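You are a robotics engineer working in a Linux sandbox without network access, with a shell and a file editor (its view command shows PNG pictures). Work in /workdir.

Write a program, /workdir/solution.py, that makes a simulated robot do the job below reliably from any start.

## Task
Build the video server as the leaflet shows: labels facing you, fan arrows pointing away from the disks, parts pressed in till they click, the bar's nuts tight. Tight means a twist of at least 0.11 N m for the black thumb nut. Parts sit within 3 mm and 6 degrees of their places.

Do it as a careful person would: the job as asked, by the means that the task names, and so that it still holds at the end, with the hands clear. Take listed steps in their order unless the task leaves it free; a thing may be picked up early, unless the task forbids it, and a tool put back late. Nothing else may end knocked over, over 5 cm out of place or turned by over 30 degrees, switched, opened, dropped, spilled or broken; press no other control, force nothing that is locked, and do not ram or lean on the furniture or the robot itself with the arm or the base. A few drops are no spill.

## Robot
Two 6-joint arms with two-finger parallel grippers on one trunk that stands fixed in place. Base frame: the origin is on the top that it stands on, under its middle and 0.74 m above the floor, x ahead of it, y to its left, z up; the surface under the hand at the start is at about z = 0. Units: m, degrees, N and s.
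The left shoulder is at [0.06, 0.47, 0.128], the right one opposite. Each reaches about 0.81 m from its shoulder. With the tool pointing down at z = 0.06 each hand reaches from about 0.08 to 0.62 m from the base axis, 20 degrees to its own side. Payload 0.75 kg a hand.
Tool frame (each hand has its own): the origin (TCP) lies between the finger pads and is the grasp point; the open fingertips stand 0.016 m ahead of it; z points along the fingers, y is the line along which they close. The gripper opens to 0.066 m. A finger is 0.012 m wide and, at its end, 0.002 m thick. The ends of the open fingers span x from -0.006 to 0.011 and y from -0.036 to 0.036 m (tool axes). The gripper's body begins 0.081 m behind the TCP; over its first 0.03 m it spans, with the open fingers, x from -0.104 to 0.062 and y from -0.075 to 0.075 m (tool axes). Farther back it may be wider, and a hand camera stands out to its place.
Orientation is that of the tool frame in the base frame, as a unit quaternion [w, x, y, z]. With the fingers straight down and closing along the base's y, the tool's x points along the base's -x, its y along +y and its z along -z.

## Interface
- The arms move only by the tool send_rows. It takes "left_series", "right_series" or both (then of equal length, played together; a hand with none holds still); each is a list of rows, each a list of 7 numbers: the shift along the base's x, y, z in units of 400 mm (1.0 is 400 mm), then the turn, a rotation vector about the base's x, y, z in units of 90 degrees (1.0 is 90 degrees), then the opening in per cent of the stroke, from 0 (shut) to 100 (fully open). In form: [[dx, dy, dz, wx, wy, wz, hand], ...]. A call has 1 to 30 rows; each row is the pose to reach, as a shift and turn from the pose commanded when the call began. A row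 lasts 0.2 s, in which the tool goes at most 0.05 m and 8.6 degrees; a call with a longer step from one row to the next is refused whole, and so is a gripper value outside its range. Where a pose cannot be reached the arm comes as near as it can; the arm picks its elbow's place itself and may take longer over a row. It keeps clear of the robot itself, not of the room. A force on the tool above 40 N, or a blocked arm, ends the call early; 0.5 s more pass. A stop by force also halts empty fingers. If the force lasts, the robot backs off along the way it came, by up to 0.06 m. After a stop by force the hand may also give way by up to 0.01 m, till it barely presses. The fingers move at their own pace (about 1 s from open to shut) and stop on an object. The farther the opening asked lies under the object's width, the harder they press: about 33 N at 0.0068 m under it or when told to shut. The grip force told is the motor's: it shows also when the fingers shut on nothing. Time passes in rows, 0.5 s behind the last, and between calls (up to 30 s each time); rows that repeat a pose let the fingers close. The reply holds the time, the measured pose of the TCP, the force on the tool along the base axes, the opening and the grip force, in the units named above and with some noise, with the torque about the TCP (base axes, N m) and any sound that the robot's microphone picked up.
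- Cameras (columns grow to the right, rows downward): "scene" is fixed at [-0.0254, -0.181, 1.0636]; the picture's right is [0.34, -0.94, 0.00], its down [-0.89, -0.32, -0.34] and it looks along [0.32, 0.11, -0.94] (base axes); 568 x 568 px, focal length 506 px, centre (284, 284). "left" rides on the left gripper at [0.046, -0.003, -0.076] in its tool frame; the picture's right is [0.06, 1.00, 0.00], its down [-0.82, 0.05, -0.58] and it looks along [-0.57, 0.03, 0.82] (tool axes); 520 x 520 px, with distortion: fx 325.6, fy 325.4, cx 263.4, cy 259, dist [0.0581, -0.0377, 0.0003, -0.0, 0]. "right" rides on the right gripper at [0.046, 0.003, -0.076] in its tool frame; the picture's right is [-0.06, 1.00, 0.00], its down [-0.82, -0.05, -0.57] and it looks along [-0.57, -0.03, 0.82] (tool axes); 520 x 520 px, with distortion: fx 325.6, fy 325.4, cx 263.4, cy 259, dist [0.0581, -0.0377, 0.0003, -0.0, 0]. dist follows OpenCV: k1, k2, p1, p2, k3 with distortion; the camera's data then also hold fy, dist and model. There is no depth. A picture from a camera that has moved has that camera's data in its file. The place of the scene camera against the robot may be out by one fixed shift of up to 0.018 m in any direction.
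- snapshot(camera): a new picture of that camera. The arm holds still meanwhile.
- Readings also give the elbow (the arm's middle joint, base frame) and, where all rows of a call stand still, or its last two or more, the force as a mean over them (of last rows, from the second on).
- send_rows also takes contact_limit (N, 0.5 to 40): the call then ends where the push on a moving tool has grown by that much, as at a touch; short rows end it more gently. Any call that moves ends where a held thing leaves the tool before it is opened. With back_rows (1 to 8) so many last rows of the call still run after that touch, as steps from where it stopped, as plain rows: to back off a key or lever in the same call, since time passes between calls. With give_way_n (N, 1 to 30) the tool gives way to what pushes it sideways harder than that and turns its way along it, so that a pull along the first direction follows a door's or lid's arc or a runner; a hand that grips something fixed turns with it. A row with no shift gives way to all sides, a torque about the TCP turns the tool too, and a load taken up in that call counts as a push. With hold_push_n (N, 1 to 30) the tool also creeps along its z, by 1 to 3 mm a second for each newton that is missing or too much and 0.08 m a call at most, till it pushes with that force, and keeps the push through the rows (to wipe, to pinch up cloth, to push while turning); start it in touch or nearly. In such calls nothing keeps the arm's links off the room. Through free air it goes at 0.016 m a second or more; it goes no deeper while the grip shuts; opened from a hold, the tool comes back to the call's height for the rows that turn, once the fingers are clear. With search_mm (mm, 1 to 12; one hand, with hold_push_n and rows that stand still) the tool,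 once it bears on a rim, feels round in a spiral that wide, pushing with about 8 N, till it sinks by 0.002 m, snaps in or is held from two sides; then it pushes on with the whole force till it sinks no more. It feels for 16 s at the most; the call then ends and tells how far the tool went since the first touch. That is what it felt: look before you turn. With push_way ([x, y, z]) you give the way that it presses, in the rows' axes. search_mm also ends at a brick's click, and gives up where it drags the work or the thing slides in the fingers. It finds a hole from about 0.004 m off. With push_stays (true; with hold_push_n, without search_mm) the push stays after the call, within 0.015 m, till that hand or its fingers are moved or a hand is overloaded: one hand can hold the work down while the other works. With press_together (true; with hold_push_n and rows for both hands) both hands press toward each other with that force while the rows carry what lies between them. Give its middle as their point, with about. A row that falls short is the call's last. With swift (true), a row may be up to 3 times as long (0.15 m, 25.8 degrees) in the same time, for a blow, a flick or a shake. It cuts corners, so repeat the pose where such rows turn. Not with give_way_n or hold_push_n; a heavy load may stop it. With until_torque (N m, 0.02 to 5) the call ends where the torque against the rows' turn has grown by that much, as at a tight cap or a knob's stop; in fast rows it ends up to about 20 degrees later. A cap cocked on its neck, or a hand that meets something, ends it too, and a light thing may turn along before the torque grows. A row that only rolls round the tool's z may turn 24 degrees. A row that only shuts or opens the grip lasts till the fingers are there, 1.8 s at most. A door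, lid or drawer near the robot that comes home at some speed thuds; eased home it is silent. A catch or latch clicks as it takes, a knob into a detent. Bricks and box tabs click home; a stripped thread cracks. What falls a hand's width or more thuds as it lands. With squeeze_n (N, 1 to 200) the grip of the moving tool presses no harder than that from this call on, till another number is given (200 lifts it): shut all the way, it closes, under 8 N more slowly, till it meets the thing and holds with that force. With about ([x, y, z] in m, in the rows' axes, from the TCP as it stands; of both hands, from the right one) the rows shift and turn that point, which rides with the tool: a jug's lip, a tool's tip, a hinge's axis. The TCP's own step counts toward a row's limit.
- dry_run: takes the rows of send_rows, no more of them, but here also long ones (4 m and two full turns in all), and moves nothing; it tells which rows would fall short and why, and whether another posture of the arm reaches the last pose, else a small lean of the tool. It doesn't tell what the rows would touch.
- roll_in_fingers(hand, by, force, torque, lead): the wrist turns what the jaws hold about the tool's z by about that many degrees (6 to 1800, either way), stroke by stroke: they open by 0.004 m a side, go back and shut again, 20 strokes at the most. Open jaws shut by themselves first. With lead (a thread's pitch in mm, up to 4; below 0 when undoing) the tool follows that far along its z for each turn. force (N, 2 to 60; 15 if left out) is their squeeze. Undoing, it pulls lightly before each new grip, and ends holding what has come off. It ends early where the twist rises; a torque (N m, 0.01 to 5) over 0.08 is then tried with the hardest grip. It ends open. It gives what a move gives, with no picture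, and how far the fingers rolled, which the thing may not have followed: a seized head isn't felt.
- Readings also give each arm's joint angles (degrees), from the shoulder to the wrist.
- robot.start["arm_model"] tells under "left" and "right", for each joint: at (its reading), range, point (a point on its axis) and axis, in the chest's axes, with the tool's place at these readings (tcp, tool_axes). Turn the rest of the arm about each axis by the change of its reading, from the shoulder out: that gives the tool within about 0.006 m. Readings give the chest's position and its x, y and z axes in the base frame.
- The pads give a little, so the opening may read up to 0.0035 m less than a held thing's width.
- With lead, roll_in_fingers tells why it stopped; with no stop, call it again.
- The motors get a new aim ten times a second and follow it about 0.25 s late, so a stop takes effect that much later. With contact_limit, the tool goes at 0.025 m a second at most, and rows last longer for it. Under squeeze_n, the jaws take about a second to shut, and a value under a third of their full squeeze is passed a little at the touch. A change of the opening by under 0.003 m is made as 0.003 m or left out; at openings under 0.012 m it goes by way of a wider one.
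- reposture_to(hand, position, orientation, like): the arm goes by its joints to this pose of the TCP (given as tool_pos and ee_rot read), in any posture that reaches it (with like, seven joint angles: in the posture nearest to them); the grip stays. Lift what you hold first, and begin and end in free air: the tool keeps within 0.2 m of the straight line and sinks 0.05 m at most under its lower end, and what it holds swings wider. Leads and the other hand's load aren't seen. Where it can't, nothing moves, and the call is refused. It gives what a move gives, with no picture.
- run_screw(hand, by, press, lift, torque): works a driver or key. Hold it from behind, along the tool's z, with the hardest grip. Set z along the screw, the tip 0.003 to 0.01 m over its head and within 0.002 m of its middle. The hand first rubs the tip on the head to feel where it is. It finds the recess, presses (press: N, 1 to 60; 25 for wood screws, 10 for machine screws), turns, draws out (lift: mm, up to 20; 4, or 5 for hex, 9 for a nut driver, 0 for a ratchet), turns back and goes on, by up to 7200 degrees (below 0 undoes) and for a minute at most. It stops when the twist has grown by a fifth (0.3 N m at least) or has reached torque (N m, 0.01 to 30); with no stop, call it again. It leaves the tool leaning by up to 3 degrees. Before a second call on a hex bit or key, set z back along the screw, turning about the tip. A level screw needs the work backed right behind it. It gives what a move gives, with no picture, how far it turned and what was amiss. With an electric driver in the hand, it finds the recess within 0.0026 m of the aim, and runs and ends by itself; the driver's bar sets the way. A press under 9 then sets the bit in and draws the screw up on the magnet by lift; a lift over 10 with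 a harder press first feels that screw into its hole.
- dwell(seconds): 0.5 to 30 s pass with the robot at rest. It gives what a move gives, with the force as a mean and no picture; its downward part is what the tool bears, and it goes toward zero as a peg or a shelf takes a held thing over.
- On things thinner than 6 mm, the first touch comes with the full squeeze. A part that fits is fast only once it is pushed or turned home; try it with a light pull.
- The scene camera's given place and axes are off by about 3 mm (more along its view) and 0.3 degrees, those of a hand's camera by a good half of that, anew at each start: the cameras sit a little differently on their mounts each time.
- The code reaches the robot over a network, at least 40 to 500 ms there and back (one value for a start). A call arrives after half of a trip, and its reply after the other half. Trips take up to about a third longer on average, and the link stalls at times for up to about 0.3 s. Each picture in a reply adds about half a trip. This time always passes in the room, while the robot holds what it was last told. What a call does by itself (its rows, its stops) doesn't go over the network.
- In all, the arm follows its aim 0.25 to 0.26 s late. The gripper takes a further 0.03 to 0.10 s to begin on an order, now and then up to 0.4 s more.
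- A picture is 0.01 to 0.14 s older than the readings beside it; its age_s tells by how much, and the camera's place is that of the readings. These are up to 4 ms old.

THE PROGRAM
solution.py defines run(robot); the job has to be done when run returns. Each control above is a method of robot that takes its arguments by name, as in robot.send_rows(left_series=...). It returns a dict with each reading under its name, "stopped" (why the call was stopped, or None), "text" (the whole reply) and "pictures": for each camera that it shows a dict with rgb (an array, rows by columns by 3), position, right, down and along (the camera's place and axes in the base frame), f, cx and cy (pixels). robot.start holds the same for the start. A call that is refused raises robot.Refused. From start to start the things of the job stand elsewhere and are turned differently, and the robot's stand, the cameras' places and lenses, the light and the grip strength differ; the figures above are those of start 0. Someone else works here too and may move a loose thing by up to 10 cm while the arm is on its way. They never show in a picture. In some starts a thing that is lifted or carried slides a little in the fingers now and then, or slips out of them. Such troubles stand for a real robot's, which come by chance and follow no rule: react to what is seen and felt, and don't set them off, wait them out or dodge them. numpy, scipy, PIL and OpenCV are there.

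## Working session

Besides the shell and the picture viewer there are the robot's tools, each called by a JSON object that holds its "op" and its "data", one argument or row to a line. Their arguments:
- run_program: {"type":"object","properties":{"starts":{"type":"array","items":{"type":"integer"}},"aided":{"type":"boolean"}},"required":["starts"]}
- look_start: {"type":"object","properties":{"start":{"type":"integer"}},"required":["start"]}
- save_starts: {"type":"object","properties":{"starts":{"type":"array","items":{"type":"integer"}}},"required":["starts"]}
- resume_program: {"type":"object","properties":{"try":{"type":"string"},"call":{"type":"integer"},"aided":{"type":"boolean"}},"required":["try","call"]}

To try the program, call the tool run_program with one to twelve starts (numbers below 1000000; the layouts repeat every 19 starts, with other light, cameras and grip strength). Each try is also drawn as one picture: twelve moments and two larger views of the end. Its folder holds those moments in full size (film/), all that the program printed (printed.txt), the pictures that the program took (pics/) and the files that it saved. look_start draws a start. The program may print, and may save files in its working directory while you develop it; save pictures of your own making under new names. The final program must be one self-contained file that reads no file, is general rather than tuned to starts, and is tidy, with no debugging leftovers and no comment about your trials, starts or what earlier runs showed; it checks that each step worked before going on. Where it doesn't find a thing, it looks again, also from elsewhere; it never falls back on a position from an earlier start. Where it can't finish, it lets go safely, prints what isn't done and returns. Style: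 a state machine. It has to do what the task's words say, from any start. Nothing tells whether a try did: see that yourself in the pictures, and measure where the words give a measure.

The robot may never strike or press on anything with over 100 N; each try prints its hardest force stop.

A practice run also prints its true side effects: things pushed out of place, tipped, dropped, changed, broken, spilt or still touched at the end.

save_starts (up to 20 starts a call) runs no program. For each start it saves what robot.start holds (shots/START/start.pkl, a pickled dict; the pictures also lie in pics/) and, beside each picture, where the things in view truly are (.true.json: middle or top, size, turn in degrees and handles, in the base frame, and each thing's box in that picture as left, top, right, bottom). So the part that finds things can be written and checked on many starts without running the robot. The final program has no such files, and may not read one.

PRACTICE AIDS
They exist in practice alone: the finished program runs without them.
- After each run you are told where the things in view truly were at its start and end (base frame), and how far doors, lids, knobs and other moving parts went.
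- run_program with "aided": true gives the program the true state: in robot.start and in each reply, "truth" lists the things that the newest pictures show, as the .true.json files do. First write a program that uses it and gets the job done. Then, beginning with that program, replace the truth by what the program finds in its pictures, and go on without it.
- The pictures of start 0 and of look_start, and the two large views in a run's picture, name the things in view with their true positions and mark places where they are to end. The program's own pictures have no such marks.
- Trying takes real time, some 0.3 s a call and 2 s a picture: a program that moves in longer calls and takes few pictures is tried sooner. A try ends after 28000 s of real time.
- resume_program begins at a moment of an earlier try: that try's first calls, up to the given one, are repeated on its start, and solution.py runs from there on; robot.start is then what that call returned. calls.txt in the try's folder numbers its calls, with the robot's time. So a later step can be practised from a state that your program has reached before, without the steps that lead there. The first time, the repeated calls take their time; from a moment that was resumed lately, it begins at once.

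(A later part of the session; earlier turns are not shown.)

```bash
cd /workdir; mkdir -p v; python3 -c "
from PIL import Image
import numpy as np
im=Image.open('shots/0/pics/000_scene.png'); im.crop((80,50,540,440)).resize((1380,1170),Image.LANCZOS).save('v/a.png')
W=Image.new('RGB',(568*3,568*2))
for i in range(6): W.paste(Image.open(f'shots/{i+1}/pics/000_scene.png'),(568*(i%3),568*(i//3)))
W.save('v/b.png')
"
python3 - <<E
import json
for s in range(19):
    t=json.load(open(f'/workdir/shots/{s}/pics/000_scene.true.json'))['things']
    print('---',s)
    for x in sorted(t,key=lambda x:x['name']): print('  ',x['name'],x['centre'],x['size'],x['yaw'],x['tilt'],x['foot_top_z'],{k:v for k,v in x.items() if k not in('name','centre','size','yaw','tilt','foot_top_z','box')})
E
```

```text
--- 0
   black thumb nut [0.439, -0.023, 0.014] [0.02, 0.019, 0.012] -28.0 0 [0.008, 0.02] {}
   black thumb nut [0.559, 0.246, 0.006] [0.02, 0.019, 0.012] -2.0 0 [0.0, 0.012] {}
   blue disk drive [0.325, 0.285, 0.046] [0.1, 0.015, 0.076] -90.0 0 [0.009, 0.084] {}
   camera power card [0.317, -0.33, 0.034] [0.092, 0.01, 0.052] -90.0 0 [0.008, 0.06] {}
   case fan [0.213, -0.406, 0.019] [0.025, 0.06, 0.06] -90.0 104 [0.0, 0.039] {}
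   case fan [0.559, -0.351, 0.013] [0.025, 0.06, 0.06] 64.0 90 [0.0, 0.025] {}
   disk clamp bar [0.295, 0.185, 0.02] [0.018, 0.186, 0.006] -90.0 0 [0.017, 0.023] {}
   green disk drive [0.235, 0.285, 0.046] [0.1, 0.015, 0.076] -90.0 0 [0.009, 0.084] {}
   heat sink [0.415, -0.225, 0.022] [0.086, 0.04, 0.028] -90.0 0 [0.008, 0.036] {}
   memory module [0.23, -0.325, 0.023] [0.068, 0.004, 0.03] -90.0 0 [0.008, 0.038] {}
   memory module [0.272, -0.325, 0.023] [0.068, 0.004, 0.03] -90.0 0 [0.008, 0.038] {}
   power module [0.44, -0.479, 0.013] [0.092, 0.026, 0.046] -112.0 90 [0.0, 0.026] {}
   push pin [0.484, -0.299, 0.007] [0.013, 0.013, 0.021] 161.0 90 [0.0, 0.013] {}
   push pin [0.431, -0.145, 0.015] [0.013, 0.013, 0.021] -70.0 90 [0.006, 0.024] {}
   red disk drive [0.28, 0.285, 0.046] [0.1, 0.015, 0.076] -90.0 0 [0.009, 0.084] {}
   yellow disk drive [0.37, 0.285, 0.046] [0.1, 0.015, 0.076] -90.0 0 [0.009, 0.084] {}
--- 1
   black thumb nut [0.495, 0.284, 0.014] [0.02, 0.019, 0.012] 5.0 0 [0.008, 0.02] {}
   black thumb nut [0.249, 0.327, 0.014] [0.02, 0.019, 0.012] -69.0 0 [0.008, 0.02] {}
   blue disk drive [0.375, 0.285, 0.046] [0.1, 0.015, 0.076] -90.0 0 [0.009, 0.084] {}
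   camera power card [0.367, -0.33, 0.034] [0.092, 0.01, 0.052] -90.0 0 [0.008, 0.06] {}
   case fan [0.28, -0.225, 0.038] [0.025, 0.06, 0.06] -90.0 0 [0.008, 0.068] {}
   case fan [0.37, -0.225, 0.038] [0.025, 0.06, 0.06] -90.0 0 [0.008, 0.068] {}
   disk clamp bar [0.345, 0.185, 0.02] [0.018, 0.186, 0.006] -90.0 0 [0.017, 0.023] {}
   green disk drive [0.285, 0.285, 0.046] [0.1, 0.015, 0.076] -90.0 0 [0.009, 0.084] {}
   heat sink [0.465, -0.225, 0.022] [0.086, 0.04, 0.028] -90.0 0 [0.008, 0.036] {}
   memory module [0.28, -0.325, 0.023] [0.068, 0.004, 0.03] -90.0 0 [0.008, 0.038] {}
   memory module [0.322, -0.325, 0.023] [0.068, 0.004, 0.03] -90.0 0 [0.008, 0.038] {}
   power module [0.401, -0.384, 0.021] [0.092, 0.026, 0.046] -89.0 90 [0.008, 0.034] {}
   push pin [0.456, -0.151, 0.015] [0.013, 0.013, 0.021] -34.0 90 [0.008, 0.022] {}
   push pin [0.557, -0.278, 0.007] [0.013, 0.013, 0.021] -51.0 90 [0.0, 0.013] {}
   red disk drive [0.33, 0.285, 0.046] [0.1, 0.015, 0.076] -90.0 0 [0.009, 0.084] {}
   yellow disk drive [0.42, 0.285, 0.046] [0.1, 0.015, 0.076] -90.0 0 [0.009, 0.084] {}
--- 2
   black thumb nut [0.468, 0.348, 0.015] [0.02, 0.019, 0.012] 12.0 0 [0.009, 0.021] {}
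   black thumb nut [0.472, 0.175, 0.015] [0.02, 0.019, 0.012] -26.0 0 [0.009, 0.021] {}
   blue disk drive [0.375, 0.335, 0.047] [0.1, 0.015, 0.076] -90.0 0 [0.009, 0.085] {}
   camera power card [0.367, -0.28, 0.034] [0.092, 0.01, 0.052] -90.0 0 [0.008, 0.06] {}
   case fan [0.196, 0.028, 0.019] [0.025, 0.06, 0.06] -180.0 102 [0.0, 0.038] {}
   case fan [0.211, -0.335, 0.021] [0.025, 0.06, 0.06] -179.0 90 [0.008, 0.033] {}
   disk clamp bar [0.345, 0.235, 0.02] [0.018, 0.186, 0.006] -90.0 0 [0.017, 0.024] {}
   green disk drive [0.285, 0.335, 0.046] [0.1, 0.015, 0.076] -90.0 0 [0.009, 0.084] {}
   heat sink [0.465, -0.175, 0.023] [0.086, 0.04, 0.028] -90.0 0 [0.009, 0.037] {}
   memory module [0.28, -0.275, 0.023] [0.068, 0.004, 0.03] -90.0 0 [0.008, 0.038] {}
   memory module [0.322, -0.275, 0.023] [0.068, 0.004, 0.03] -90.0 0 [0.008, 0.038] {}
   power module [0.421, -0.405, 0.013] [0.092, 0.026, 0.046] 66.0 90 [0.0, 0.026] {}
   push pin [0.571, -0.248, 0.007] [0.013, 0.013, 0.021] 64.0 90 [0.0, 0.013] {}
   red disk drive [0.33, 0.335, 0.047] [0.1, 0.015, 0.076] -90.0 0 [0.009, 0.084] {}
   video server chassis [0.335, 0.033, 0.058] [0.307, 0.202, 0.1] -90.0 0 [0.008, 0.109] {}
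   yellow disk drive [0.42, 0.335, 0.047] [0.1, 0.015, 0.076] -90.0 0 [0.009, 0.085] {}
--- 3
   black thumb nut [0.104, 0.32, 0.006] [0.02, 0.019, 0.012] -134.0 0 [0.0, 0.012] {}
   black thumb nut [0.467, 0.206, 0.014] [0.02, 0.019, 0.012] 85.0 0 [0.008, 0.02] {}
   blue disk drive [0.375, 0.335, 0.046] [0.1, 0.015, 0.076] -90.0 0 [0.009, 0.084] {}
   camera power card [0.367, -0.28, 0.034] [0.092, 0.01, 0.052] -90.0 0 [0.008, 0.06] {}
   case fan [0.62, -0.25, 0.013] [0.025, 0.06, 0.06] -9.0 90 [0.0, 0.025] {}
   case fan [0.37, -0.175, 0.038] [0.025, 0.06, 0.06] -90.0 0 [0.008, 0.068] {}
   disk clamp bar [0.345, 0.235, 0.02] [0.018, 0.186, 0.006] -90.0 0 [0.017, 0.023] {}
   green disk drive [0.285, 0.335, 0.046] [0.1, 0.015, 0.076] -90.0 0 [0.009, 0.084] {}
   heat sink [0.465, -0.175, 0.022] [0.086, 0.04, 0.028] -90.0 0 [0.008, 0.036] {}
   memory module [0.28, -0.275, 0.023] [0.068, 0.004, 0.03] -90.0 0 [0.008, 0.038] {}
   memory module [0.322, -0.275, 0.023] [0.068, 0.004, 0.03] -90.0 0 [0.008, 0.038] {}
   power module [0.421, -0.393, 0.017] [0.092, 0.026, 0.046] -47.0 93 [0.0, 0.034] {}
   push pin [0.462, 0.044, 0.015] [0.013, 0.013, 0.021] -45.0 90 [0.008, 0.022] {}
   push pin [0.282, -0.39, 0.007] [0.013, 0.013, 0.021] 131.0 90 [0.0, 0.013] {}
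   red disk drive [0.33, 0.335, 0.046] [0.1, 0.015, 0.076] -90.0 0 [0.009, 0.084] {}
   yellow disk drive [0.42, 0.335, 0.046] [0.1, 0.015, 0.076] -90.0 0 [0.009, 0.084] {}
--- 4
   black thumb nut [0.584, 0.301, 0.006] [0.02, 0.019, 0.012] 130.0 0 [0.0, 0.012] {}
   black thumb nut [0.467, 0.089, 0.014] [0.02, 0.019, 0.012] 132.0 0 [0.008, 0.02] {}
   blue disk drive [0.375, 0.335, 0.047] [0.1, 0.015, 0.076] -90.0 0 [0.009, 0.084] {}
   camera power card [0.367, -0.28, 0.034] [0.092, 0.01, 0.052] -90.0 0 [0.008, 0.06] {}
   case fan [0.533, -0.224, 0.018] [0.025, 0.06, 0.06] 0.0 96 [0.0, 0.035] {}
   case fan [0.37, -0.175, 0.038] [0.025, 0.06, 0.06] -90.0 0 [0.008, 0.068] {}
   disk clamp bar [0.345, 0.235, 0.02] [0.018, 0.186, 0.006] -90.0 0 [0.017, 0.023] {}
   green disk drive [0.285, 0.335, 0.046] [0.1, 0.015, 0.076] -90.0 0 [0.009, 0.084] {}
   heat sink [0.464, -0.175, 0.022] [0.086, 0.04, 0.028] -90.0 0 [0.008, 0.036] {}
   memory module [0.28, -0.275, 0.023] [0.068, 0.004, 0.03] -90.0 0 [0.008, 0.038] {}
   memory module [0.322, -0.275, 0.023] [0.068, 0.004, 0.03] -90.0 0 [0.008, 0.038] {}
   power module [0.242, -0.418, 0.013] [0.092, 0.026, 0.046] -151.0 90 [0.0, 0.026] {}
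   push pin [0.222, -0.325, 0.015] [0.013, 0.013, 0.021] -25.0 90 [0.007, 0.022] {}
   push pin [0.426, -0.333, 0.015] [0.013, 0.013, 0.021] -51.0 90 [0.008, 0.022] {}
   red disk drive [0.33, 0.335, 0.046] [0.1, 0.015, 0.076] -90.0 0 [0.009, 0.084] {}
   yellow disk drive [0.419, 0.335, 0.047] [0.1, 0.015, 0.076] -90.0 0 [0.009, 0.084] {}
--- 5
   black thumb nut [0.493, 0.331, 0.006] [0.02, 0.019, 0.012] 143.0 0 [0.0, 0.012] {}
   black thumb nut [0.529, 0.29, 0.006] [0.02, 0.019, 0.012] -83.0 0 [0.0, 0.012] {}
   blue disk drive [0.325, 0.335, 0.046] [0.1, 0.015, 0.076] -90.0 0 [0.009, 0.084] {}
   camera power card [0.317, -0.28, 0.034] [0.092, 0.01, 0.052] -90.0 0 [0.008, 0.06] {}
   case fan [0.322, -0.383, 0.017] [0.025, 0.06, 0.06] -90.0 93 [0.0, 0.034] {}
   case fan [0.537, -0.253, 0.013] [0.025, 0.06, 0.06] -99.0 90 [0.0, 0.025] {}
   disk clamp bar [0.295, 0.235, 0.02] [0.018, 0.186, 0.006] -90.0 0 [0.017, 0.023] {}
   green disk drive [0.235, 0.335, 0.046] [0.1, 0.015, 0.076] -90.0 0 [0.009, 0.084] {}
   heat sink [0.415, -0.175, 0.022] [0.086, 0.04, 0.028] -90.0 0 [0.008, 0.036] {}
   memory module [0.23, -0.275, 0.023] [0.068, 0.004, 0.03] -90.0 0 [0.008, 0.038] {}
   memory module [0.272, -0.275, 0.023] [0.068, 0.004, 0.03] -90.0 0 [0.008, 0.038] {}
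   power module [0.074, -0.323, 0.013] [0.092, 0.026, 0.046] -2.0 90 [0.0, 0.026] {}
   push pin [0.419, -0.028, 0.015] [0.013, 0.013, 0.021] -98.0 90 [0.007, 0.023] {}
   red disk drive [0.28, 0.335, 0.046] [0.1, 0.015, 0.076] -90.0 0 [0.009, 0.084] {}
   video server chassis [0.285, 0.033, 0.058] [0.307, 0.202, 0.1] -90.0 0 [0.008, 0.108] {}
   yellow disk drive [0.37, 0.335, 0.046] [0.1, 0.015, 0.076] -90.0 0 [0.009, 0.084] {}
--- 6
   black thumb nut [0.476, 0.16, 0.014] [0.02, 0.019, 0.012] -13.0 0 [0.008, 0.02] {}
   black thumb nut [0.58, 0.339, 0.006] [0.02, 0.019, 0.012] 140.0 0 [0.0, 0.012] {}
   blue disk drive [0.375, 0.285, 0.046] [0.1, 0.015, 0.076] -90.0 0 [0.009, 0.084] {}
   camera power card [0.367, -0.33, 0.034] [0.092, 0.01, 0.052] -90.0 0 [0.008, 0.06] {}
   case fan [0.596, -0.385, 0.013] [0.025, 0.06, 0.06] -29.0 90 [0.0, 0.025] {}
   case fan [0.216, -0.433, 0.017] [0.025, 0.06, 0.06] -90.0 92 [0.0, 0.033] {}
   disk clamp bar [0.345, 0.185, 0.02] [0.018, 0.186, 0.006] -90.0 0 [0.017, 0.023] {}
   green disk drive [0.285, 0.285, 0.046] [0.1, 0.015, 0.076] -90.0 0 [0.009, 0.084] {}
   heat sink [0.465, -0.225, 0.022] [0.086, 0.04, 0.028] -90.0 0 [0.008, 0.036] {}
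   memory module [0.28, -0.325, 0.023] [0.068, 0.004, 0.03] -90.0 0 [0.008, 0.038] {}
   memory module [0.322, -0.325, 0.023] [0.068, 0.004, 0.03] -90.0 0 [0.008, 0.038] {}
   power module [0.461, -0.396, 0.021] [0.092, 0.026, 0.046] 10.0 90 [0.008, 0.034] {}
   push pin [0.615, -0.298, 0.007] [0.013, 0.013, 0.021] 15.0 90 [0.0, 0.013] {}
   push pin [0.484, -0.12, 0.015] [0.013, 0.013, 0.021] -160.0 90 [0.008, 0.021] {}
   red disk drive [0.33, 0.285, 0.046] [0.1, 0.015, 0.076] -90.0 0 [0.009, 0.084] {}
   yellow disk drive [0.42, 0.285, 0.046] [0.1, 0.015, 0.076] -90.0 0 [0.009, 0.084] {}
--- 7
   black thumb nut [0.599, 0.304, 0.006] [0.02, 0.019, 0.012] -10.0 0 [0.0, 0.012] {}
   black thumb nut [0.503, 0.238, 0.014] [0.02, 0.019, 0.012] -176.0 0 [0.008, 0.02] {}
   blue disk drive [0.375, 0.335, 0.046] [0.1, 0.015, 0.076] -90.0 0 [0.009, 0.084] {}
   camera power card [0.367, -0.28, 0.034] [0.092, 0.01, 0.052] -90.0 0 [0.008, 0.06] {}
   case fan [0.214, -0.346, 0.021] [0.025, 0.06, 0.06] -129.0 90 [0.008, 0.033] {}
   case fan [0.473, 0.092, 0.021] [0.025, 0.06, 0.06] -166.0 90 [0.008, 0.033] {}
   disk clamp bar [0.345, 0.235, 0.02] [0.018, 0.186, 0.006] -90.0 0 [0.017, 0.023] {}
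   green disk drive [0.285, 0.335, 0.046] [0.1, 0.015, 0.076] -90.0 0 [0.009, 0.084] {}
   heat sink [0.483, -0.175, 0.022] [0.086, 0.04, 0.028] -94.0 0 [0.008, 0.036] {}
   memory module [0.28, -0.275, 0.023] [0.068, 0.004, 0.03] -90.0 0 [0.008, 0.038] {}
   memory module [0.322, -0.275, 0.023] [0.068, 0.004, 0.03] -90.0 0 [0.008, 0.038] {}
   power module [0.619, -0.237, 0.013] [0.092, 0.026, 0.046] 96.0 90 [0.0, 0.026] {}
   push pin [0.431, -0.381, 0.007] [0.013, 0.013, 0.021] 156.0 90 [0.0, 0.013] {}
   push pin [0.301, -0.389, 0.007] [0.013, 0.013, 0.021] -27.0 90 [0.0, 0.013] {}
   red disk drive [0.33, 0.335, 0.046] [0.1, 0.015, 0.076] -90.0 0 [0.009, 0.084] {}
   yellow disk drive [0.42, 0.335, 0.046] [0.1, 0.015, 0.076] -90.0 0 [0.009, 0.084] {}
--- 8
   black thumb nut [0.499, 0.178, 0.014] [0.02, 0.019, 0.012] 93.0 0 [0.008, 0.02] {}
   black thumb nut [0.629, 0.241, 0.006] [0.02, 0.019, 0.012] 6.0 0 [0.0, 0.012] {}
   blue disk drive [0.375, 0.335, 0.046] [0.1, 0.015, 0.076] -90.0 0 [0.009, 0.084] {}
   camera power card [0.367, -0.28, 0.034] [0.092, 0.01, 0.052] -90.0 0 [0.008, 0.06] {}
   case fan [0.28, -0.175, 0.038] [0.025, 0.06, 0.06] -90.0 0 [0.008, 0.068] {}
   case fan [0.223, -0.343, 0.021] [0.025, 0.06, 0.06] -124.0 90 [0.008, 0.033] {}
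   disk clamp bar [0.345, 0.235, 0.02] [0.018, 0.186, 0.006] -90.0 0 [0.017, 0.023] {}
   green disk drive [0.285, 0.335, 0.046] [0.1, 0.015, 0.076] -90.0 0 [0.009, 0.084] {}
   heat sink [0.463, -0.208, 0.022] [0.086, 0.04, 0.028] -111.0 0 [0.008, 0.036] {}
   memory module [0.28, -0.275, 0.023] [0.068, 0.004, 0.03] -90.0 0 [0.008, 0.038] {}
   memory module [0.322, -0.275, 0.023] [0.068, 0.004, 0.03] -90.0 0 [0.008, 0.038] {}
   power module [0.32, -0.379, 0.013] [0.092, 0.026, 0.046] 7.0 90 [0.0, 0.026] {}
   push pin [0.443, -0.412, 0.007] [0.013, 0.013, 0.021] 141.0 90 [0.0, 0.013] {}
   push pin [0.09, -0.162, 0.007] [0.013, 0.013, 0.021] 175.0 90 [0.0, 0.013] {}
   red disk drive [0.33, 0.335, 0.046] [0.1, 0.015, 0.076] -90.0 0 [0.009, 0.084] {}
   yellow disk drive [0.42, 0.335, 0.046] [0.1, 0.015, 0.076] -90.0 0 [0.009, 0.084] {}
--- 9
   black thumb nut [0.48, 0.24, 0.014] [0.02, 0.019, 0.012] -10.0 0 [0.008, 0.02] {}
   black thumb nut [0.588, 0.238, 0.006] [0.02, 0.019, 0.012] -80.0 0 [0.0, 0.012] {}
   blue disk drive [0.375, 0.235, 0.046] [0.1, 0.015, 0.076] -90.0 0 [0.009, 0.084] {}
   camera power card [0.367, -0.38, 0.034] [0.092, 0.01, 0.052] -90.0 0 [0.008, 0.06] {}
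   case fan [0.247, -0.44, 0.021] [0.025, 0.06, 0.06] -105.0 90 [0.008, 0.033] {}
   case fan [0.365, -0.51, 0.013] [0.025, 0.06, 0.06] 150.0 90 [0.0, 0.025] {}
   disk clamp bar [0.345, 0.135, 0.02] [0.018, 0.186, 0.006] -90.0 0 [0.017, 0.023] {}
   green disk drive [0.285, 0.235, 0.046] [0.1, 0.015, 0.076] -90.0 0 [0.009, 0.084] {}
   heat sink [0.481, -0.261, 0.022] [0.086, 0.04, 0.028] -73.0 0 [0.008, 0.036] {}
   memory module [0.28, -0.375, 0.023] [0.068, 0.004, 0.03] -90.0 0 [0.008, 0.038] {}
   memory module [0.322, -0.375, 0.023] [0.068, 0.004, 0.03] -90.0 0 [0.008, 0.038] {}
   power module [0.474, -0.081, 0.021] [0.092, 0.026, 0.046] -89.0 90 [0.008, 0.034] {}
   push pin [0.42, -0.391, 0.015] [0.013, 0.013, 0.021] -137.0 90 [0.005, 0.024] {}
   push pin [0.504, -0.386, 0.015] [0.013, 0.013, 0.021] 106.0 90 [0.008, 0.021] {}
   red disk drive [0.33, 0.235, 0.046] [0.1, 0.015, 0.076] -90.0 0 [0.009, 0.084] {}
   yellow disk drive [0.42, 0.235, 0.046] [0.1, 0.015, 0.076] -90.0 0 [0.009, 0.084] {}
--- 10
   black thumb nut [0.586, 0.24, 0.006] [0.02, 0.019, 0.012] 134.0 0 [0.0, 0.012] {}
   black thumb nut [0.466, 0.299, 0.014] [0.02, 0.019, 0.012] -33.0 0 [0.008, 0.02] {}
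   blue disk drive [0.375, 0.285, 0.046] [0.1, 0.015, 0.076] -90.0 0 [0.009, 0.084] {}
   camera power card [0.367, -0.33, 0.034] [0.092, 0.01, 0.052] -90.0 0 [0.008, 0.06] {}
   case fan [0.28, -0.225, 0.038] [0.025, 0.06, 0.06] -90.0 0 [0.008, 0.068] {}
   case fan [0.257, -0.409, 0.019] [0.025, 0.06, 0.06] -90.0 94 [0.0, 0.038] {}
   disk clamp bar [0.345, 0.185, 0.02] [0.018, 0.186, 0.006] -90.0 0 [0.017, 0.023] {}
   green disk drive [0.285, 0.285, 0.046] [0.1, 0.015, 0.076] -90.0 0 [0.009, 0.084] {}
   heat sink [0.486, -0.164, 0.022] [0.086, 0.04, 0.028] -91.0 0 [0.008, 0.036] {}
   memory module [0.28, -0.325, 0.023] [0.068, 0.004, 0.03] -90.0 0 [0.008, 0.038] {}
   memory module [0.322, -0.325, 0.023] [0.068, 0.004, 0.03] -90.0 0 [0.008, 0.038] {}
   power module [0.46, -0.437, 0.017] [0.092, 0.026, 0.046] -151.0 85 [0.0, 0.035] {}
   red disk drive [0.33, 0.285, 0.046] [0.1, 0.015, 0.076] -90.0 0 [0.009, 0.084] {}
   video server chassis [0.335, -0.017, 0.058] [0.307, 0.202, 0.1] -90.0 0 [0.008, 0.108] {}
   video server kit board [0.355, -0.02, 0.017] [0.76, 0.3, 0.034] -90.0 0 [0.0, 0.034] {}
   yellow disk drive [0.42, 0.285, 0.046] [0.1, 0.015, 0.076] -90.0 0 [0.009, 0.084] {}
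--- 11
   black thumb nut [0.185, 0.329, 0.014] [0.02, 0.019, 0.012] -177.0 0 [0.008, 0.02] {}
   black thumb nut [0.414, 0.146, 0.014] [0.02, 0.019, 0.012] 93.0 0 [0.008, 0.02] {}
   blue disk drive [0.324, 0.285, 0.046] [0.1, 0.015, 0.076] -90.0 0 [0.009, 0.084] {}
   camera power card [0.317, -0.33, 0.034] [0.092, 0.01, 0.052] -90.0 0 [0.008, 0.06] {}
   case fan [0.538, -0.38, 0.013] [0.025, 0.06, 0.06] 40.0 90 [0.0, 0.025] {}
   case fan [0.369, -0.476, 0.013] [0.025, 0.06, 0.06] 8.0 90 [0.0, 0.025] {}
   disk clamp bar [0.294, 0.185, 0.02] [0.018, 0.186, 0.006] -90.0 0 [0.017, 0.023] {}
   green disk drive [0.234, 0.285, 0.046] [0.1, 0.015, 0.076] -90.0 0 [0.009, 0.084] {}
   heat sink [0.414, -0.225, 0.022] [0.086, 0.04, 0.028] -90.0 0 [0.008, 0.036] {}
   memory module [0.23, -0.325, 0.023] [0.068, 0.004, 0.03] -90.0 0 [0.008, 0.038] {}
   memory module [0.272, -0.325, 0.023] [0.068, 0.004, 0.03] -90.0 0 [0.008, 0.038] {}
   power module [0.076, -0.313, 0.013] [0.092, 0.026, 0.046] 143.0 90 [0.0, 0.026] {}
   push pin [0.517, -0.454, 0.007] [0.013, 0.013, 0.021] 140.0 90 [0.0, 0.013] {}
   push pin [0.173, -0.375, 0.015] [0.013, 0.013, 0.021] -14.0 90 [0.007, 0.022] {}
   red disk drive [0.279, 0.285, 0.046] [0.1, 0.015, 0.076] -90.0 0 [0.009, 0.084] {}
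   yellow disk drive [0.368, 0.285, 0.046] [0.1, 0.015, 0.076] -90.0 0 [0.009, 0.084] {}
--- 12
   black thumb nut [0.459, 0.294, 0.014] [0.02, 0.019, 0.012] 65.0 0 [0.008, 0.02] {}
   black thumb nut [0.134, 0.185, 0.006] [0.02, 0.019, 0.012] -161.0 0 [0.0, 0.012] {}
   blue disk drive [0.375, 0.285, 0.046] [0.1, 0.015, 0.076] -90.0 0 [0.009, 0.084] {}
   camera power card [0.367, -0.33, 0.034] [0.092, 0.01, 0.052] -90.0 0 [0.008, 0.06] {}
   case fan [0.604, -0.352, 0.013] [0.025, 0.06, 0.06] 122.0 90 [0.0, 0.025] {}
   case fan [0.32, -0.482, 0.013] [0.025, 0.06, 0.06] 37.0 90 [0.0, 0.025] {}
   disk clamp bar [0.345, 0.185, 0.02] [0.018, 0.186, 0.006] -90.0 0 [0.017, 0.023] {}
   green disk drive [0.285, 0.285, 0.046] [0.1, 0.015, 0.076] -90.0 0 [0.009, 0.084] {}
   heat sink [0.465, -0.225, 0.022] [0.086, 0.04, 0.028] -90.0 0 [0.008, 0.036] {}
   memory module [0.28, -0.325, 0.023] [0.068, 0.004, 0.03] -90.0 0 [0.008, 0.038] {}
   memory module [0.322, -0.325, 0.023] [0.068, 0.004, 0.03] -90.0 0 [0.008, 0.038] {}
   power module [0.417, -0.33, 0.031] [0.092, 0.026, 0.046] -90.0 0 [0.008, 0.054] {}
   red disk drive [0.33, 0.285, 0.046] [0.1, 0.015, 0.076] -90.0 0 [0.009, 0.084] {}
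   video server chassis [0.335, -0.017, 0.058] [0.307, 0.202, 0.1] -90.0 0 [0.008, 0.108] {}
   video server kit board [0.355, -0.02, 0.017] [0.76, 0.3, 0.034] -90.0 0 [0.0, 0.034] {}
   yellow disk drive [0.42, 0.285, 0.046] [0.1, 0.015, 0.076] -90.0 0 [0.009, 0.084] {}
--- 13
   black thumb nut [0.414, 0.144, 0.014] [0.02, 0.019, 0.012] 75.0 0 [0.008, 0.02] {}
   black thumb nut [0.412, 0.326, 0.014] [0.02, 0.019, 0.012] -41.0 0 [0.008, 0.02] {}
   blue disk drive [0.325, 0.335, 0.046] [0.1, 0.015, 0.076] -90.0 0 [0.009, 0.084] {}
   camera power card [0.317, -0.28, 0.034] [0.092, 0.01, 0.052] -90.0 0 [0.008, 0.06] {}
   case fan [0.23, -0.175, 0.038] [0.025, 0.06, 0.06] -90.0 0 [0.008, 0.068] {}
   case fan [0.384, -0.326, 0.021] [0.025, 0.06, 0.06] -119.0 90 [0.008, 0.033] {}
   disk clamp bar [0.295, 0.235, 0.02] [0.018, 0.186, 0.006] -90.0 0 [0.017, 0.023] {}
   green disk drive [0.235, 0.335, 0.046] [0.1, 0.015, 0.076] -90.0 0 [0.009, 0.084] {}
   heat sink [0.397, -0.235, 0.022] [0.086, 0.04, 0.028] 96.0 0 [0.008, 0.036] {}
   memory module [0.23, -0.275, 0.023] [0.068, 0.004, 0.03] -90.0 0 [0.008, 0.038] {}
   memory module [0.272, -0.275, 0.023] [0.068, 0.004, 0.03] -90.0 0 [0.008, 0.038] {}
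   power module [0.583, -0.281, 0.013] [0.092, 0.026, 0.046] -118.0 90 [0.0, 0.026] {}
   push pin [0.417, -0.062, 0.015] [0.013, 0.013, 0.021] 71.0 90 [0.006, 0.024] {}
   red disk drive [0.28, 0.335, 0.046] [0.1, 0.015, 0.076] -90.0 0 [0.009, 0.084] {}
   video server chassis [0.285, 0.033, 0.058] [0.307, 0.202, 0.1] -90.0 0 [0.008, 0.108] {}
   yellow disk drive [0.37, 0.335, 0.046] [0.1, 0.015, 0.076] -90.0 0 [0.009, 0.084] {}
--- 14
   black thumb nut [0.447, 0.175, 0.014] [0.02, 0.019, 0.012] -144.0 0 [0.008, 0.02] {}
   black thumb nut [0.448, 0.039, 0.014] [0.02, 0.019, 0.012] 130.0 0 [0.008, 0.02] {}
   blue disk drive [0.325, 0.285, 0.046] [0.1, 0.015, 0.076] -90.0 0 [0.009, 0.084] {}
   camera power card [0.317, -0.33, 0.034] [0.092, 0.01, 0.052] -90.0 0 [0.008, 0.06] {}
   case fan [0.23, -0.225, 0.038] [0.025, 0.06, 0.06] -90.0 0 [0.008, 0.068] {}
   case fan [0.32, -0.225, 0.038] [0.025, 0.06, 0.06] -90.0 0 [0.008, 0.068] {}
   disk clamp bar [0.295, 0.185, 0.02] [0.018, 0.186, 0.006] -90.0 0 [0.017, 0.023] {}
   green disk drive [0.235, 0.285, 0.046] [0.1, 0.015, 0.076] -90.0 0 [0.009, 0.084] {}
   heat sink [0.415, -0.225, 0.022] [0.086, 0.04, 0.028] -90.0 0 [0.008, 0.036] {}
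   memory module [0.23, -0.325, 0.023] [0.068, 0.004, 0.03] -90.0 0 [0.008, 0.038] {}
   memory module [0.272, -0.325, 0.023] [0.068, 0.004, 0.03] -90.0 0 [0.008, 0.038] {}
   power module [0.372, -0.417, 0.019] [0.092, 0.026, 0.046] 93.0 90 [0.0, 0.038] {}
   push pin [0.413, -0.065, 0.015] [0.013, 0.013, 0.021] -69.0 90 [0.006, 0.024] {}
   push pin [0.566, -0.279, 0.007] [0.013, 0.013, 0.021] -74.0 90 [0.0, 0.013] {}
   red disk drive [0.28, 0.285, 0.046] [0.1, 0.015, 0.076] -90.0 0 [0.009, 0.084] {}
   yellow disk drive [0.37, 0.285, 0.046] [0.1, 0.015, 0.076] -90.0 0 [0.009, 0.084] {}
--- 15
   black thumb nut [0.577, 0.309, 0.006] [0.02, 0.019, 0.012] 98.0 0 [0.0, 0.012] {}
   blue disk drive [0.325, 0.335, 0.047] [0.1, 0.015, 0.076] -90.0 0 [0.009, 0.085] {}
   camera power card [0.317, -0.28, 0.035] [0.092, 0.01, 0.052] -90.0 1 [0.008, 0.061] {}
   case fan [0.459, -0.407, 0.013] [0.025, 0.06, 0.06] 59.0 90 [0.0, 0.025] {}
   case fan [0.32, -0.175, 0.039] [0.025, 0.06, 0.06] -90.0 0 [0.008, 0.069] {}
   disk clamp bar [0.295, 0.235, 0.02] [0.018, 0.186, 0.006] -90.0 0 [0.017, 0.024] {}
   green disk drive [0.235, 0.335, 0.047] [0.1, 0.015, 0.076] -90.0 0 [0.009, 0.084] {}
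   heat sink [0.415, -0.175, 0.023] [0.086, 0.04, 0.028] -90.0 0 [0.009, 0.037] {}
   memory module [0.23, -0.275, 0.023] [0.068, 0.004, 0.03] -90.0 0 [0.008, 0.038] {}
   memory module [0.272, -0.275, 0.023] [0.068, 0.004, 0.03] -90.0 0 [0.008, 0.038] {}
   power module [0.54, -0.281, 0.013] [0.092, 0.026, 0.046] -79.0 90 [0.0, 0.026] {}
   push pin [0.421, -0.079, 0.015] [0.013, 0.013, 0.021] 50.0 90 [0.008, 0.023] {}
   red disk drive [0.28, 0.335, 0.047] [0.1, 0.015, 0.076] -90.0 0 [0.009, 0.084] {}
   video server chassis [0.285, 0.033, 0.059] [0.307, 0.202, 0.1] -90.0 0 [0.008, 0.109] {}
   video server kit board [0.305, 0.03, 0.017] [0.76, 0.3, 0.034] -90.0 0 [0.0, 0.035] {}
   yellow disk drive [0.369, 0.335, 0.047] [0.1, 0.015, 0.076] -90.0 0 [0.009, 0.085] {}
--- 16
   black thumb nut [0.195, 0.34, 0.014] [0.02, 0.019, 0.012] 123.0 0 [0.008, 0.02] {}
   black thumb nut [0.497, 0.228, 0.006] [0.02, 0.019, 0.012] 162.0 0 [0.0, 0.012] {}
   blue disk drive [0.325, 0.285, 0.046] [0.1, 0.015, 0.076] -90.0 0 [0.009, 0.084] {}
   case fan [0.385, -0.484, 0.013] [0.025, 0.06, 0.06] -103.0 90 [0.0, 0.025] {}
   case fan [0.32, -0.225, 0.038] [0.025, 0.06, 0.06] -90.0 0 [0.008, 0.068] {}
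   disk clamp bar [0.295, 0.185, 0.02] [0.018, 0.186, 0.006] -90.0 0 [0.017, 0.023] {}
   green disk drive [0.235, 0.285, 0.046] [0.1, 0.015, 0.076] -90.0 0 [0.009, 0.084] {}
   heat sink [0.435, -0.245, 0.022] [0.086, 0.04, 0.028] 105.0 0 [0.008, 0.036] {}
   memory module [0.23, -0.325, 0.023] [0.068, 0.004, 0.03] -90.0 0 [0.008, 0.038] {}
   memory module [0.272, -0.325, 0.023] [0.068, 0.004, 0.03] -90.0 0 [0.008, 0.038] {}
   power module [0.538, -0.327, 0.013] [0.092, 0.026, 0.046] -118.0 90 [0.0, 0.026] {}
   push pin [0.447, -0.089, 0.015] [0.013, 0.013, 0.021] -75.0 91 [0.007, 0.022] {}
   push pin [0.209, -0.352, 0.015] [0.013, 0.013, 0.021] -24.0 90 [0.007, 0.022] {}
   red disk drive [0.28, 0.285, 0.046] [0.1, 0.015, 0.076] -90.0 0 [0.009, 0.084] {}
   video server chassis [0.285, -0.017, 0.058] [0.307, 0.202, 0.1] -90.0 0 [0.008, 0.108] {}
   yellow disk drive [0.37, 0.285, 0.046] [0.1, 0.015, 0.076] -90.0 0 [0.009, 0.084] {}
--- 17
   black thumb nut [0.413, 0.196, 0.014] [0.02, 0.019, 0.012] 43.0 0 [0.008, 0.02] {}
   black thumb nut [0.567, 0.276, 0.006] [0.02, 0.019, 0.012] 58.0 0 [0.0, 0.012] {}
   blue disk drive [0.325, 0.335, 0.046] [0.1, 0.015, 0.076] -90.0 0 [0.009, 0.084] {}
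   camera power card [0.317, -0.28, 0.034] [0.092, 0.01, 0.052] -90.0 0 [0.008, 0.06] {}
   case fan [0.23, -0.175, 0.038] [0.025, 0.06, 0.06] -90.0 0 [0.008, 0.068] {}
   case fan [0.509, -0.385, 0.013] [0.025, 0.06, 0.06] -82.0 90 [0.0, 0.025] {}
   disk clamp bar [0.295, 0.235, 0.02] [0.018, 0.186, 0.006] -90.0 0 [0.017, 0.023] {}
   green disk drive [0.235, 0.335, 0.046] [0.1, 0.015, 0.076] -90.0 0 [0.009, 0.084] {}
   heat sink [0.414, -0.175, 0.022] [0.086, 0.04, 0.028] -90.0 0 [0.008, 0.036] {}
   memory module [0.23, -0.275, 0.023] [0.068, 0.004, 0.03] -90.0 0 [0.008, 0.038] {}
   memory module [0.272, -0.275, 0.023] [0.068, 0.004, 0.03] -90.0 0 [0.008, 0.038] {}
   power module [0.523, -0.245, 0.013] [0.092, 0.026, 0.046] 51.0 90 [0.0, 0.026] {}
   push pin [0.402, -0.439, 0.007] [0.013, 0.013, 0.021] -141.0 90 [0.0, 0.013] {}
   red disk drive [0.28, 0.335, 0.046] [0.1, 0.015, 0.076] -90.0 0 [0.009, 0.084] {}
   video server chassis [0.285, 0.033, 0.058] [0.307, 0.202, 0.1] -90.0 0 [0.008, 0.108] {}
   yellow disk drive [0.369, 0.335, 0.046] [0.1, 0.015, 0.076] -90.0 0 [0.009, 0.084] {}
--- 18
   black thumb nut [0.174, 0.312, 0.014] [0.02, 0.019, 0.012] 133.0 0 [0.008, 0.02] {}
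   black thumb nut [0.424, 0.152, 0.014] [0.02, 0.019, 0.012] -179.0 0 [0.008, 0.02] {}
   blue disk drive [0.325, 0.285, 0.046] [0.1, 0.015, 0.076] -90.0 0 [0.009, 0.084] {}
   camera power card [0.317, -0.33, 0.034] [0.092, 0.01, 0.052] -90.0 0 [0.008, 0.06] {}
   case fan [0.344, -0.424, 0.017] [0.025, 0.06, 0.06] -90.0 92 [0.0, 0.035] {}
   case fan [0.446, -0.125, 0.021] [0.025, 0.06, 0.06] -179.0 90 [0.008, 0.033] {}
   disk clamp bar [0.295, 0.185, 0.02] [0.018, 0.186, 0.006] -90.0 0 [0.017, 0.023] {}
   green disk drive [0.235, 0.285, 0.046] [0.1, 0.015, 0.076] -90.0 0 [0.009, 0.084] {}
   heat sink [0.415, -0.225, 0.022] [0.086, 0.04, 0.028] -90.0 0 [0.008, 0.036] {}
   memory module [0.23, -0.325, 0.023] [0.068, 0.004, 0.03] -90.0 0 [0.008, 0.038] {}
   memory module [0.272, -0.325, 0.023] [0.068, 0.004, 0.03] -90.0 0 [0.008, 0.038] {}
   power module [0.502, -0.344, 0.013] [0.092, 0.026, 0.046] 119.0 90 [0.0, 0.026] {}
   push pin [0.219, -0.415, 0.006] [0.013, 0.013, 0.021] -59.0 90 [-0.001, 0.014] {}
   push pin [0.459, -0.43, 0.007] [0.013, 0.013, 0.021] -104.0 90 [0.0, 0.013] {}
   red disk drive [0.28, 0.285, 0.046] [0.1, 0.015, 0.076] -90.0 0 [0.009, 0.084] {}
   yellow disk drive [0.37, 0.285, 0.046] [0.1, 0.015, 0.076] -90.0 0 [0.009, 0.084] {}
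```

View /workdir/v/a.png

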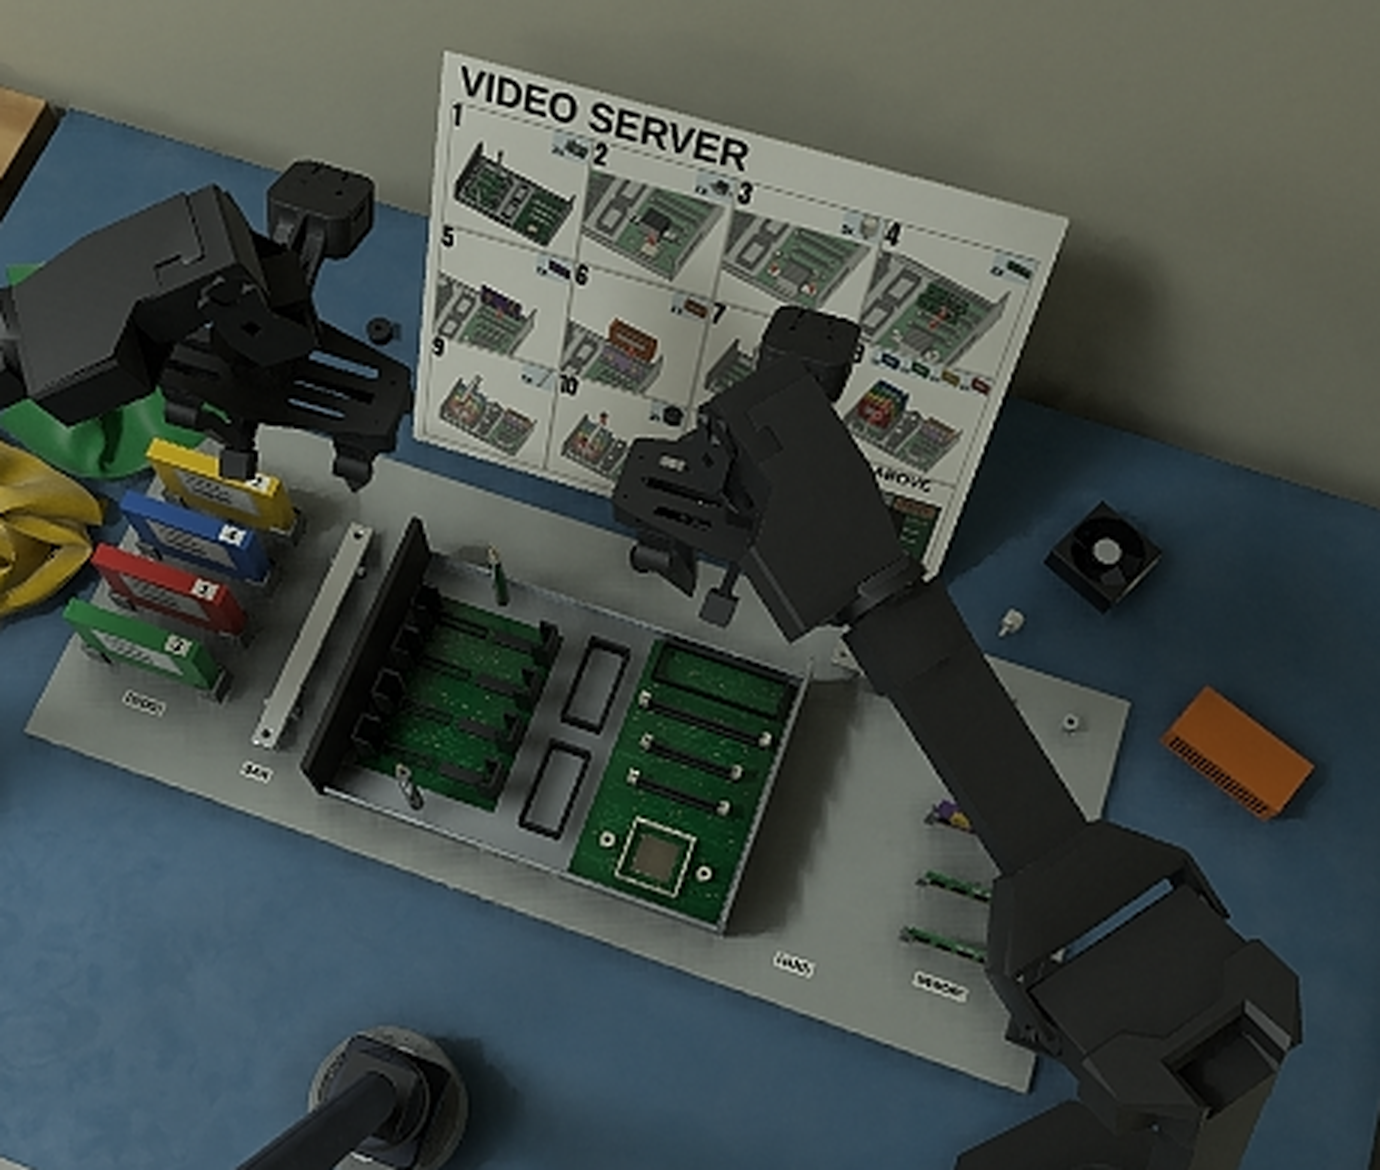

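View /workdir/v/b.png

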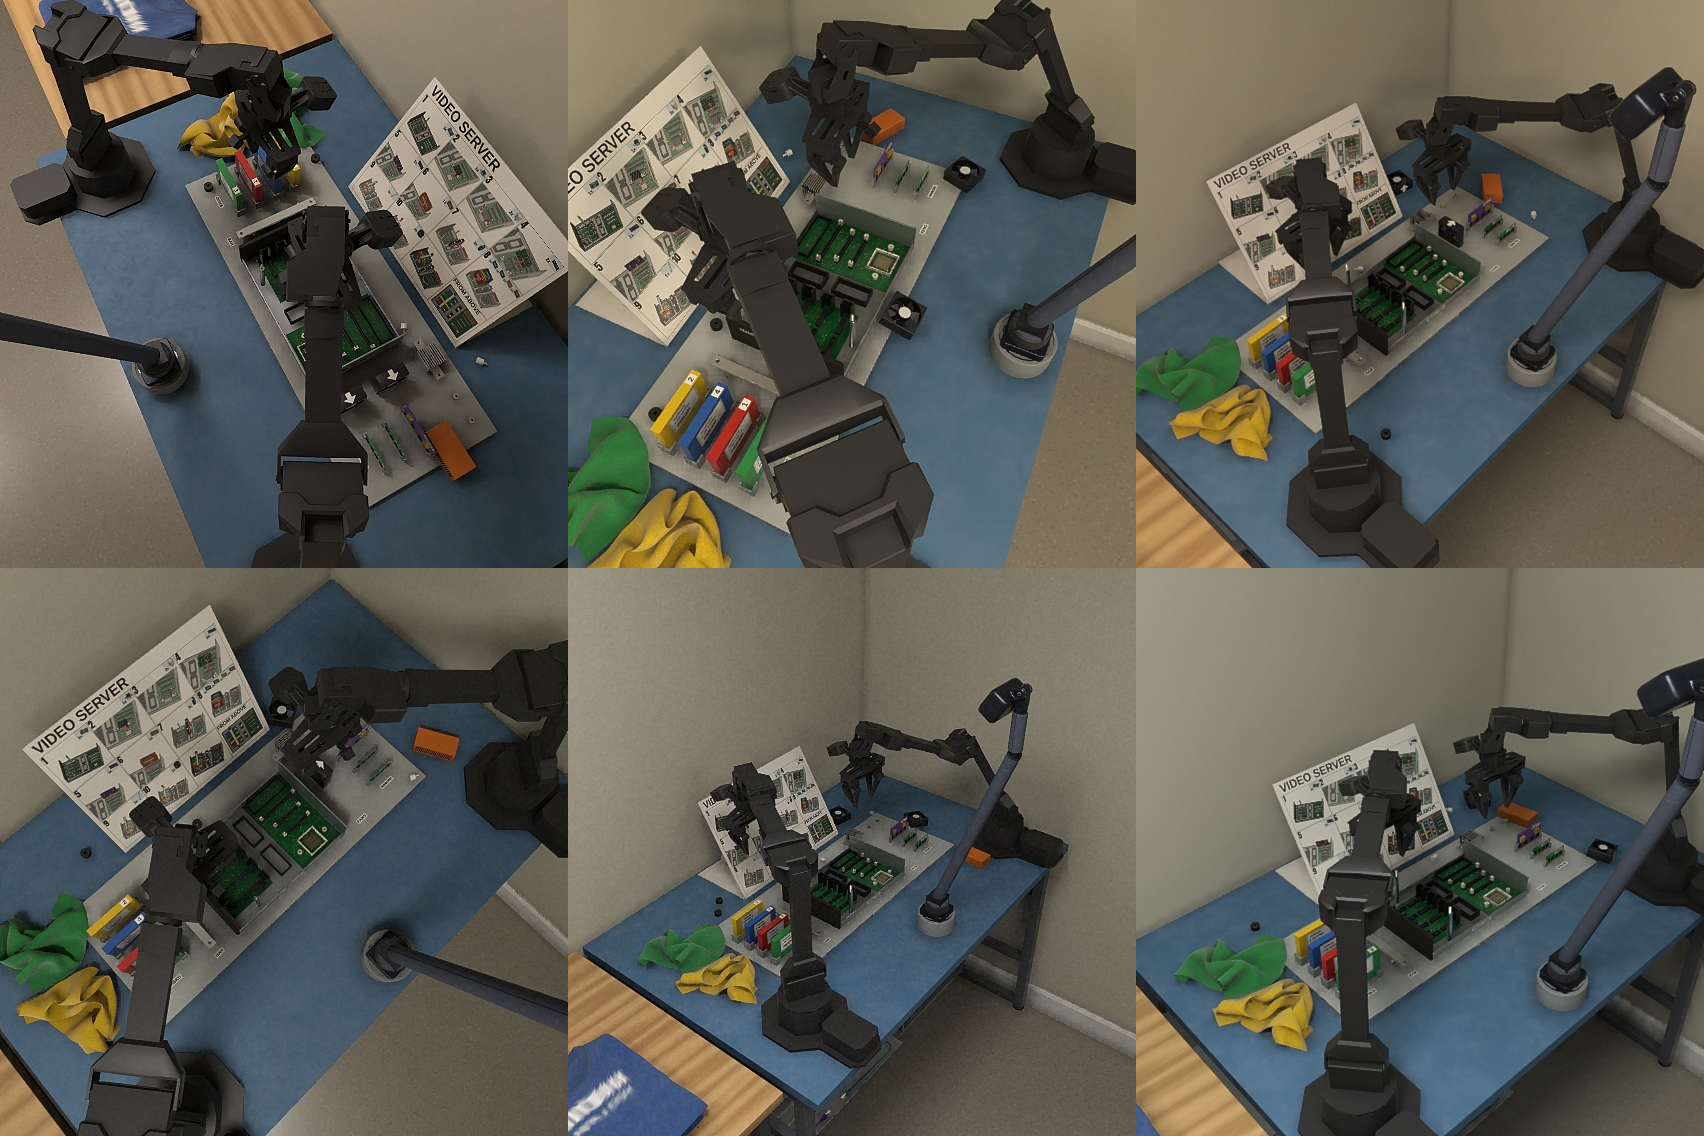

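{"op": "look_start", "data": {
  "start": 1
}}

```text
time_s: 0.0
left_tool_pos: [0.314, 0.162, 0.2753]
left_ee_rot: [-0.004, 0.002, 1.0, 0.006]
left_ft_force: [0.0, 0.0, 0.1]
left_moment: [0.02, 0.02, -0.01]
left_width: 0.066
left_finger_force: 0.1
left_joint angles: [50.5, 9.6, 0.0, 68.6, 0.0, 102.6, 50.2]
left_elbow: [0.129, 0.386, 0.4139]
right_tool_pos: [0.2783, -0.0765, 0.2692]
right_ee_rot: [-0.004, -0.002, 1.0, -0.006]
right_ft_force: [-0.7, 0.1, 0.4]
right_moment: [-0.05, -0.03, 0.0]
right_width: 0.066
right_finger_force: 0.2
right_joint angles: [61.0, 21.3, 0.0, 52.6, 0.0, 106.9, 60.7]
right_elbow: [0.14, -0.326, 0.386]
chest position: [0.0, 0.0001, 0.1279]
chest axes: [[1.0, 0.0004, 0.0], [-0.0004, 1.0, 0.0], [0.0, 0.0, 1.0]]
pictures: runs/002_start1/pics/000_scene.png, runs/002_start1/pics/000_right.png, runs/002_start1/pics/000_left.png
```

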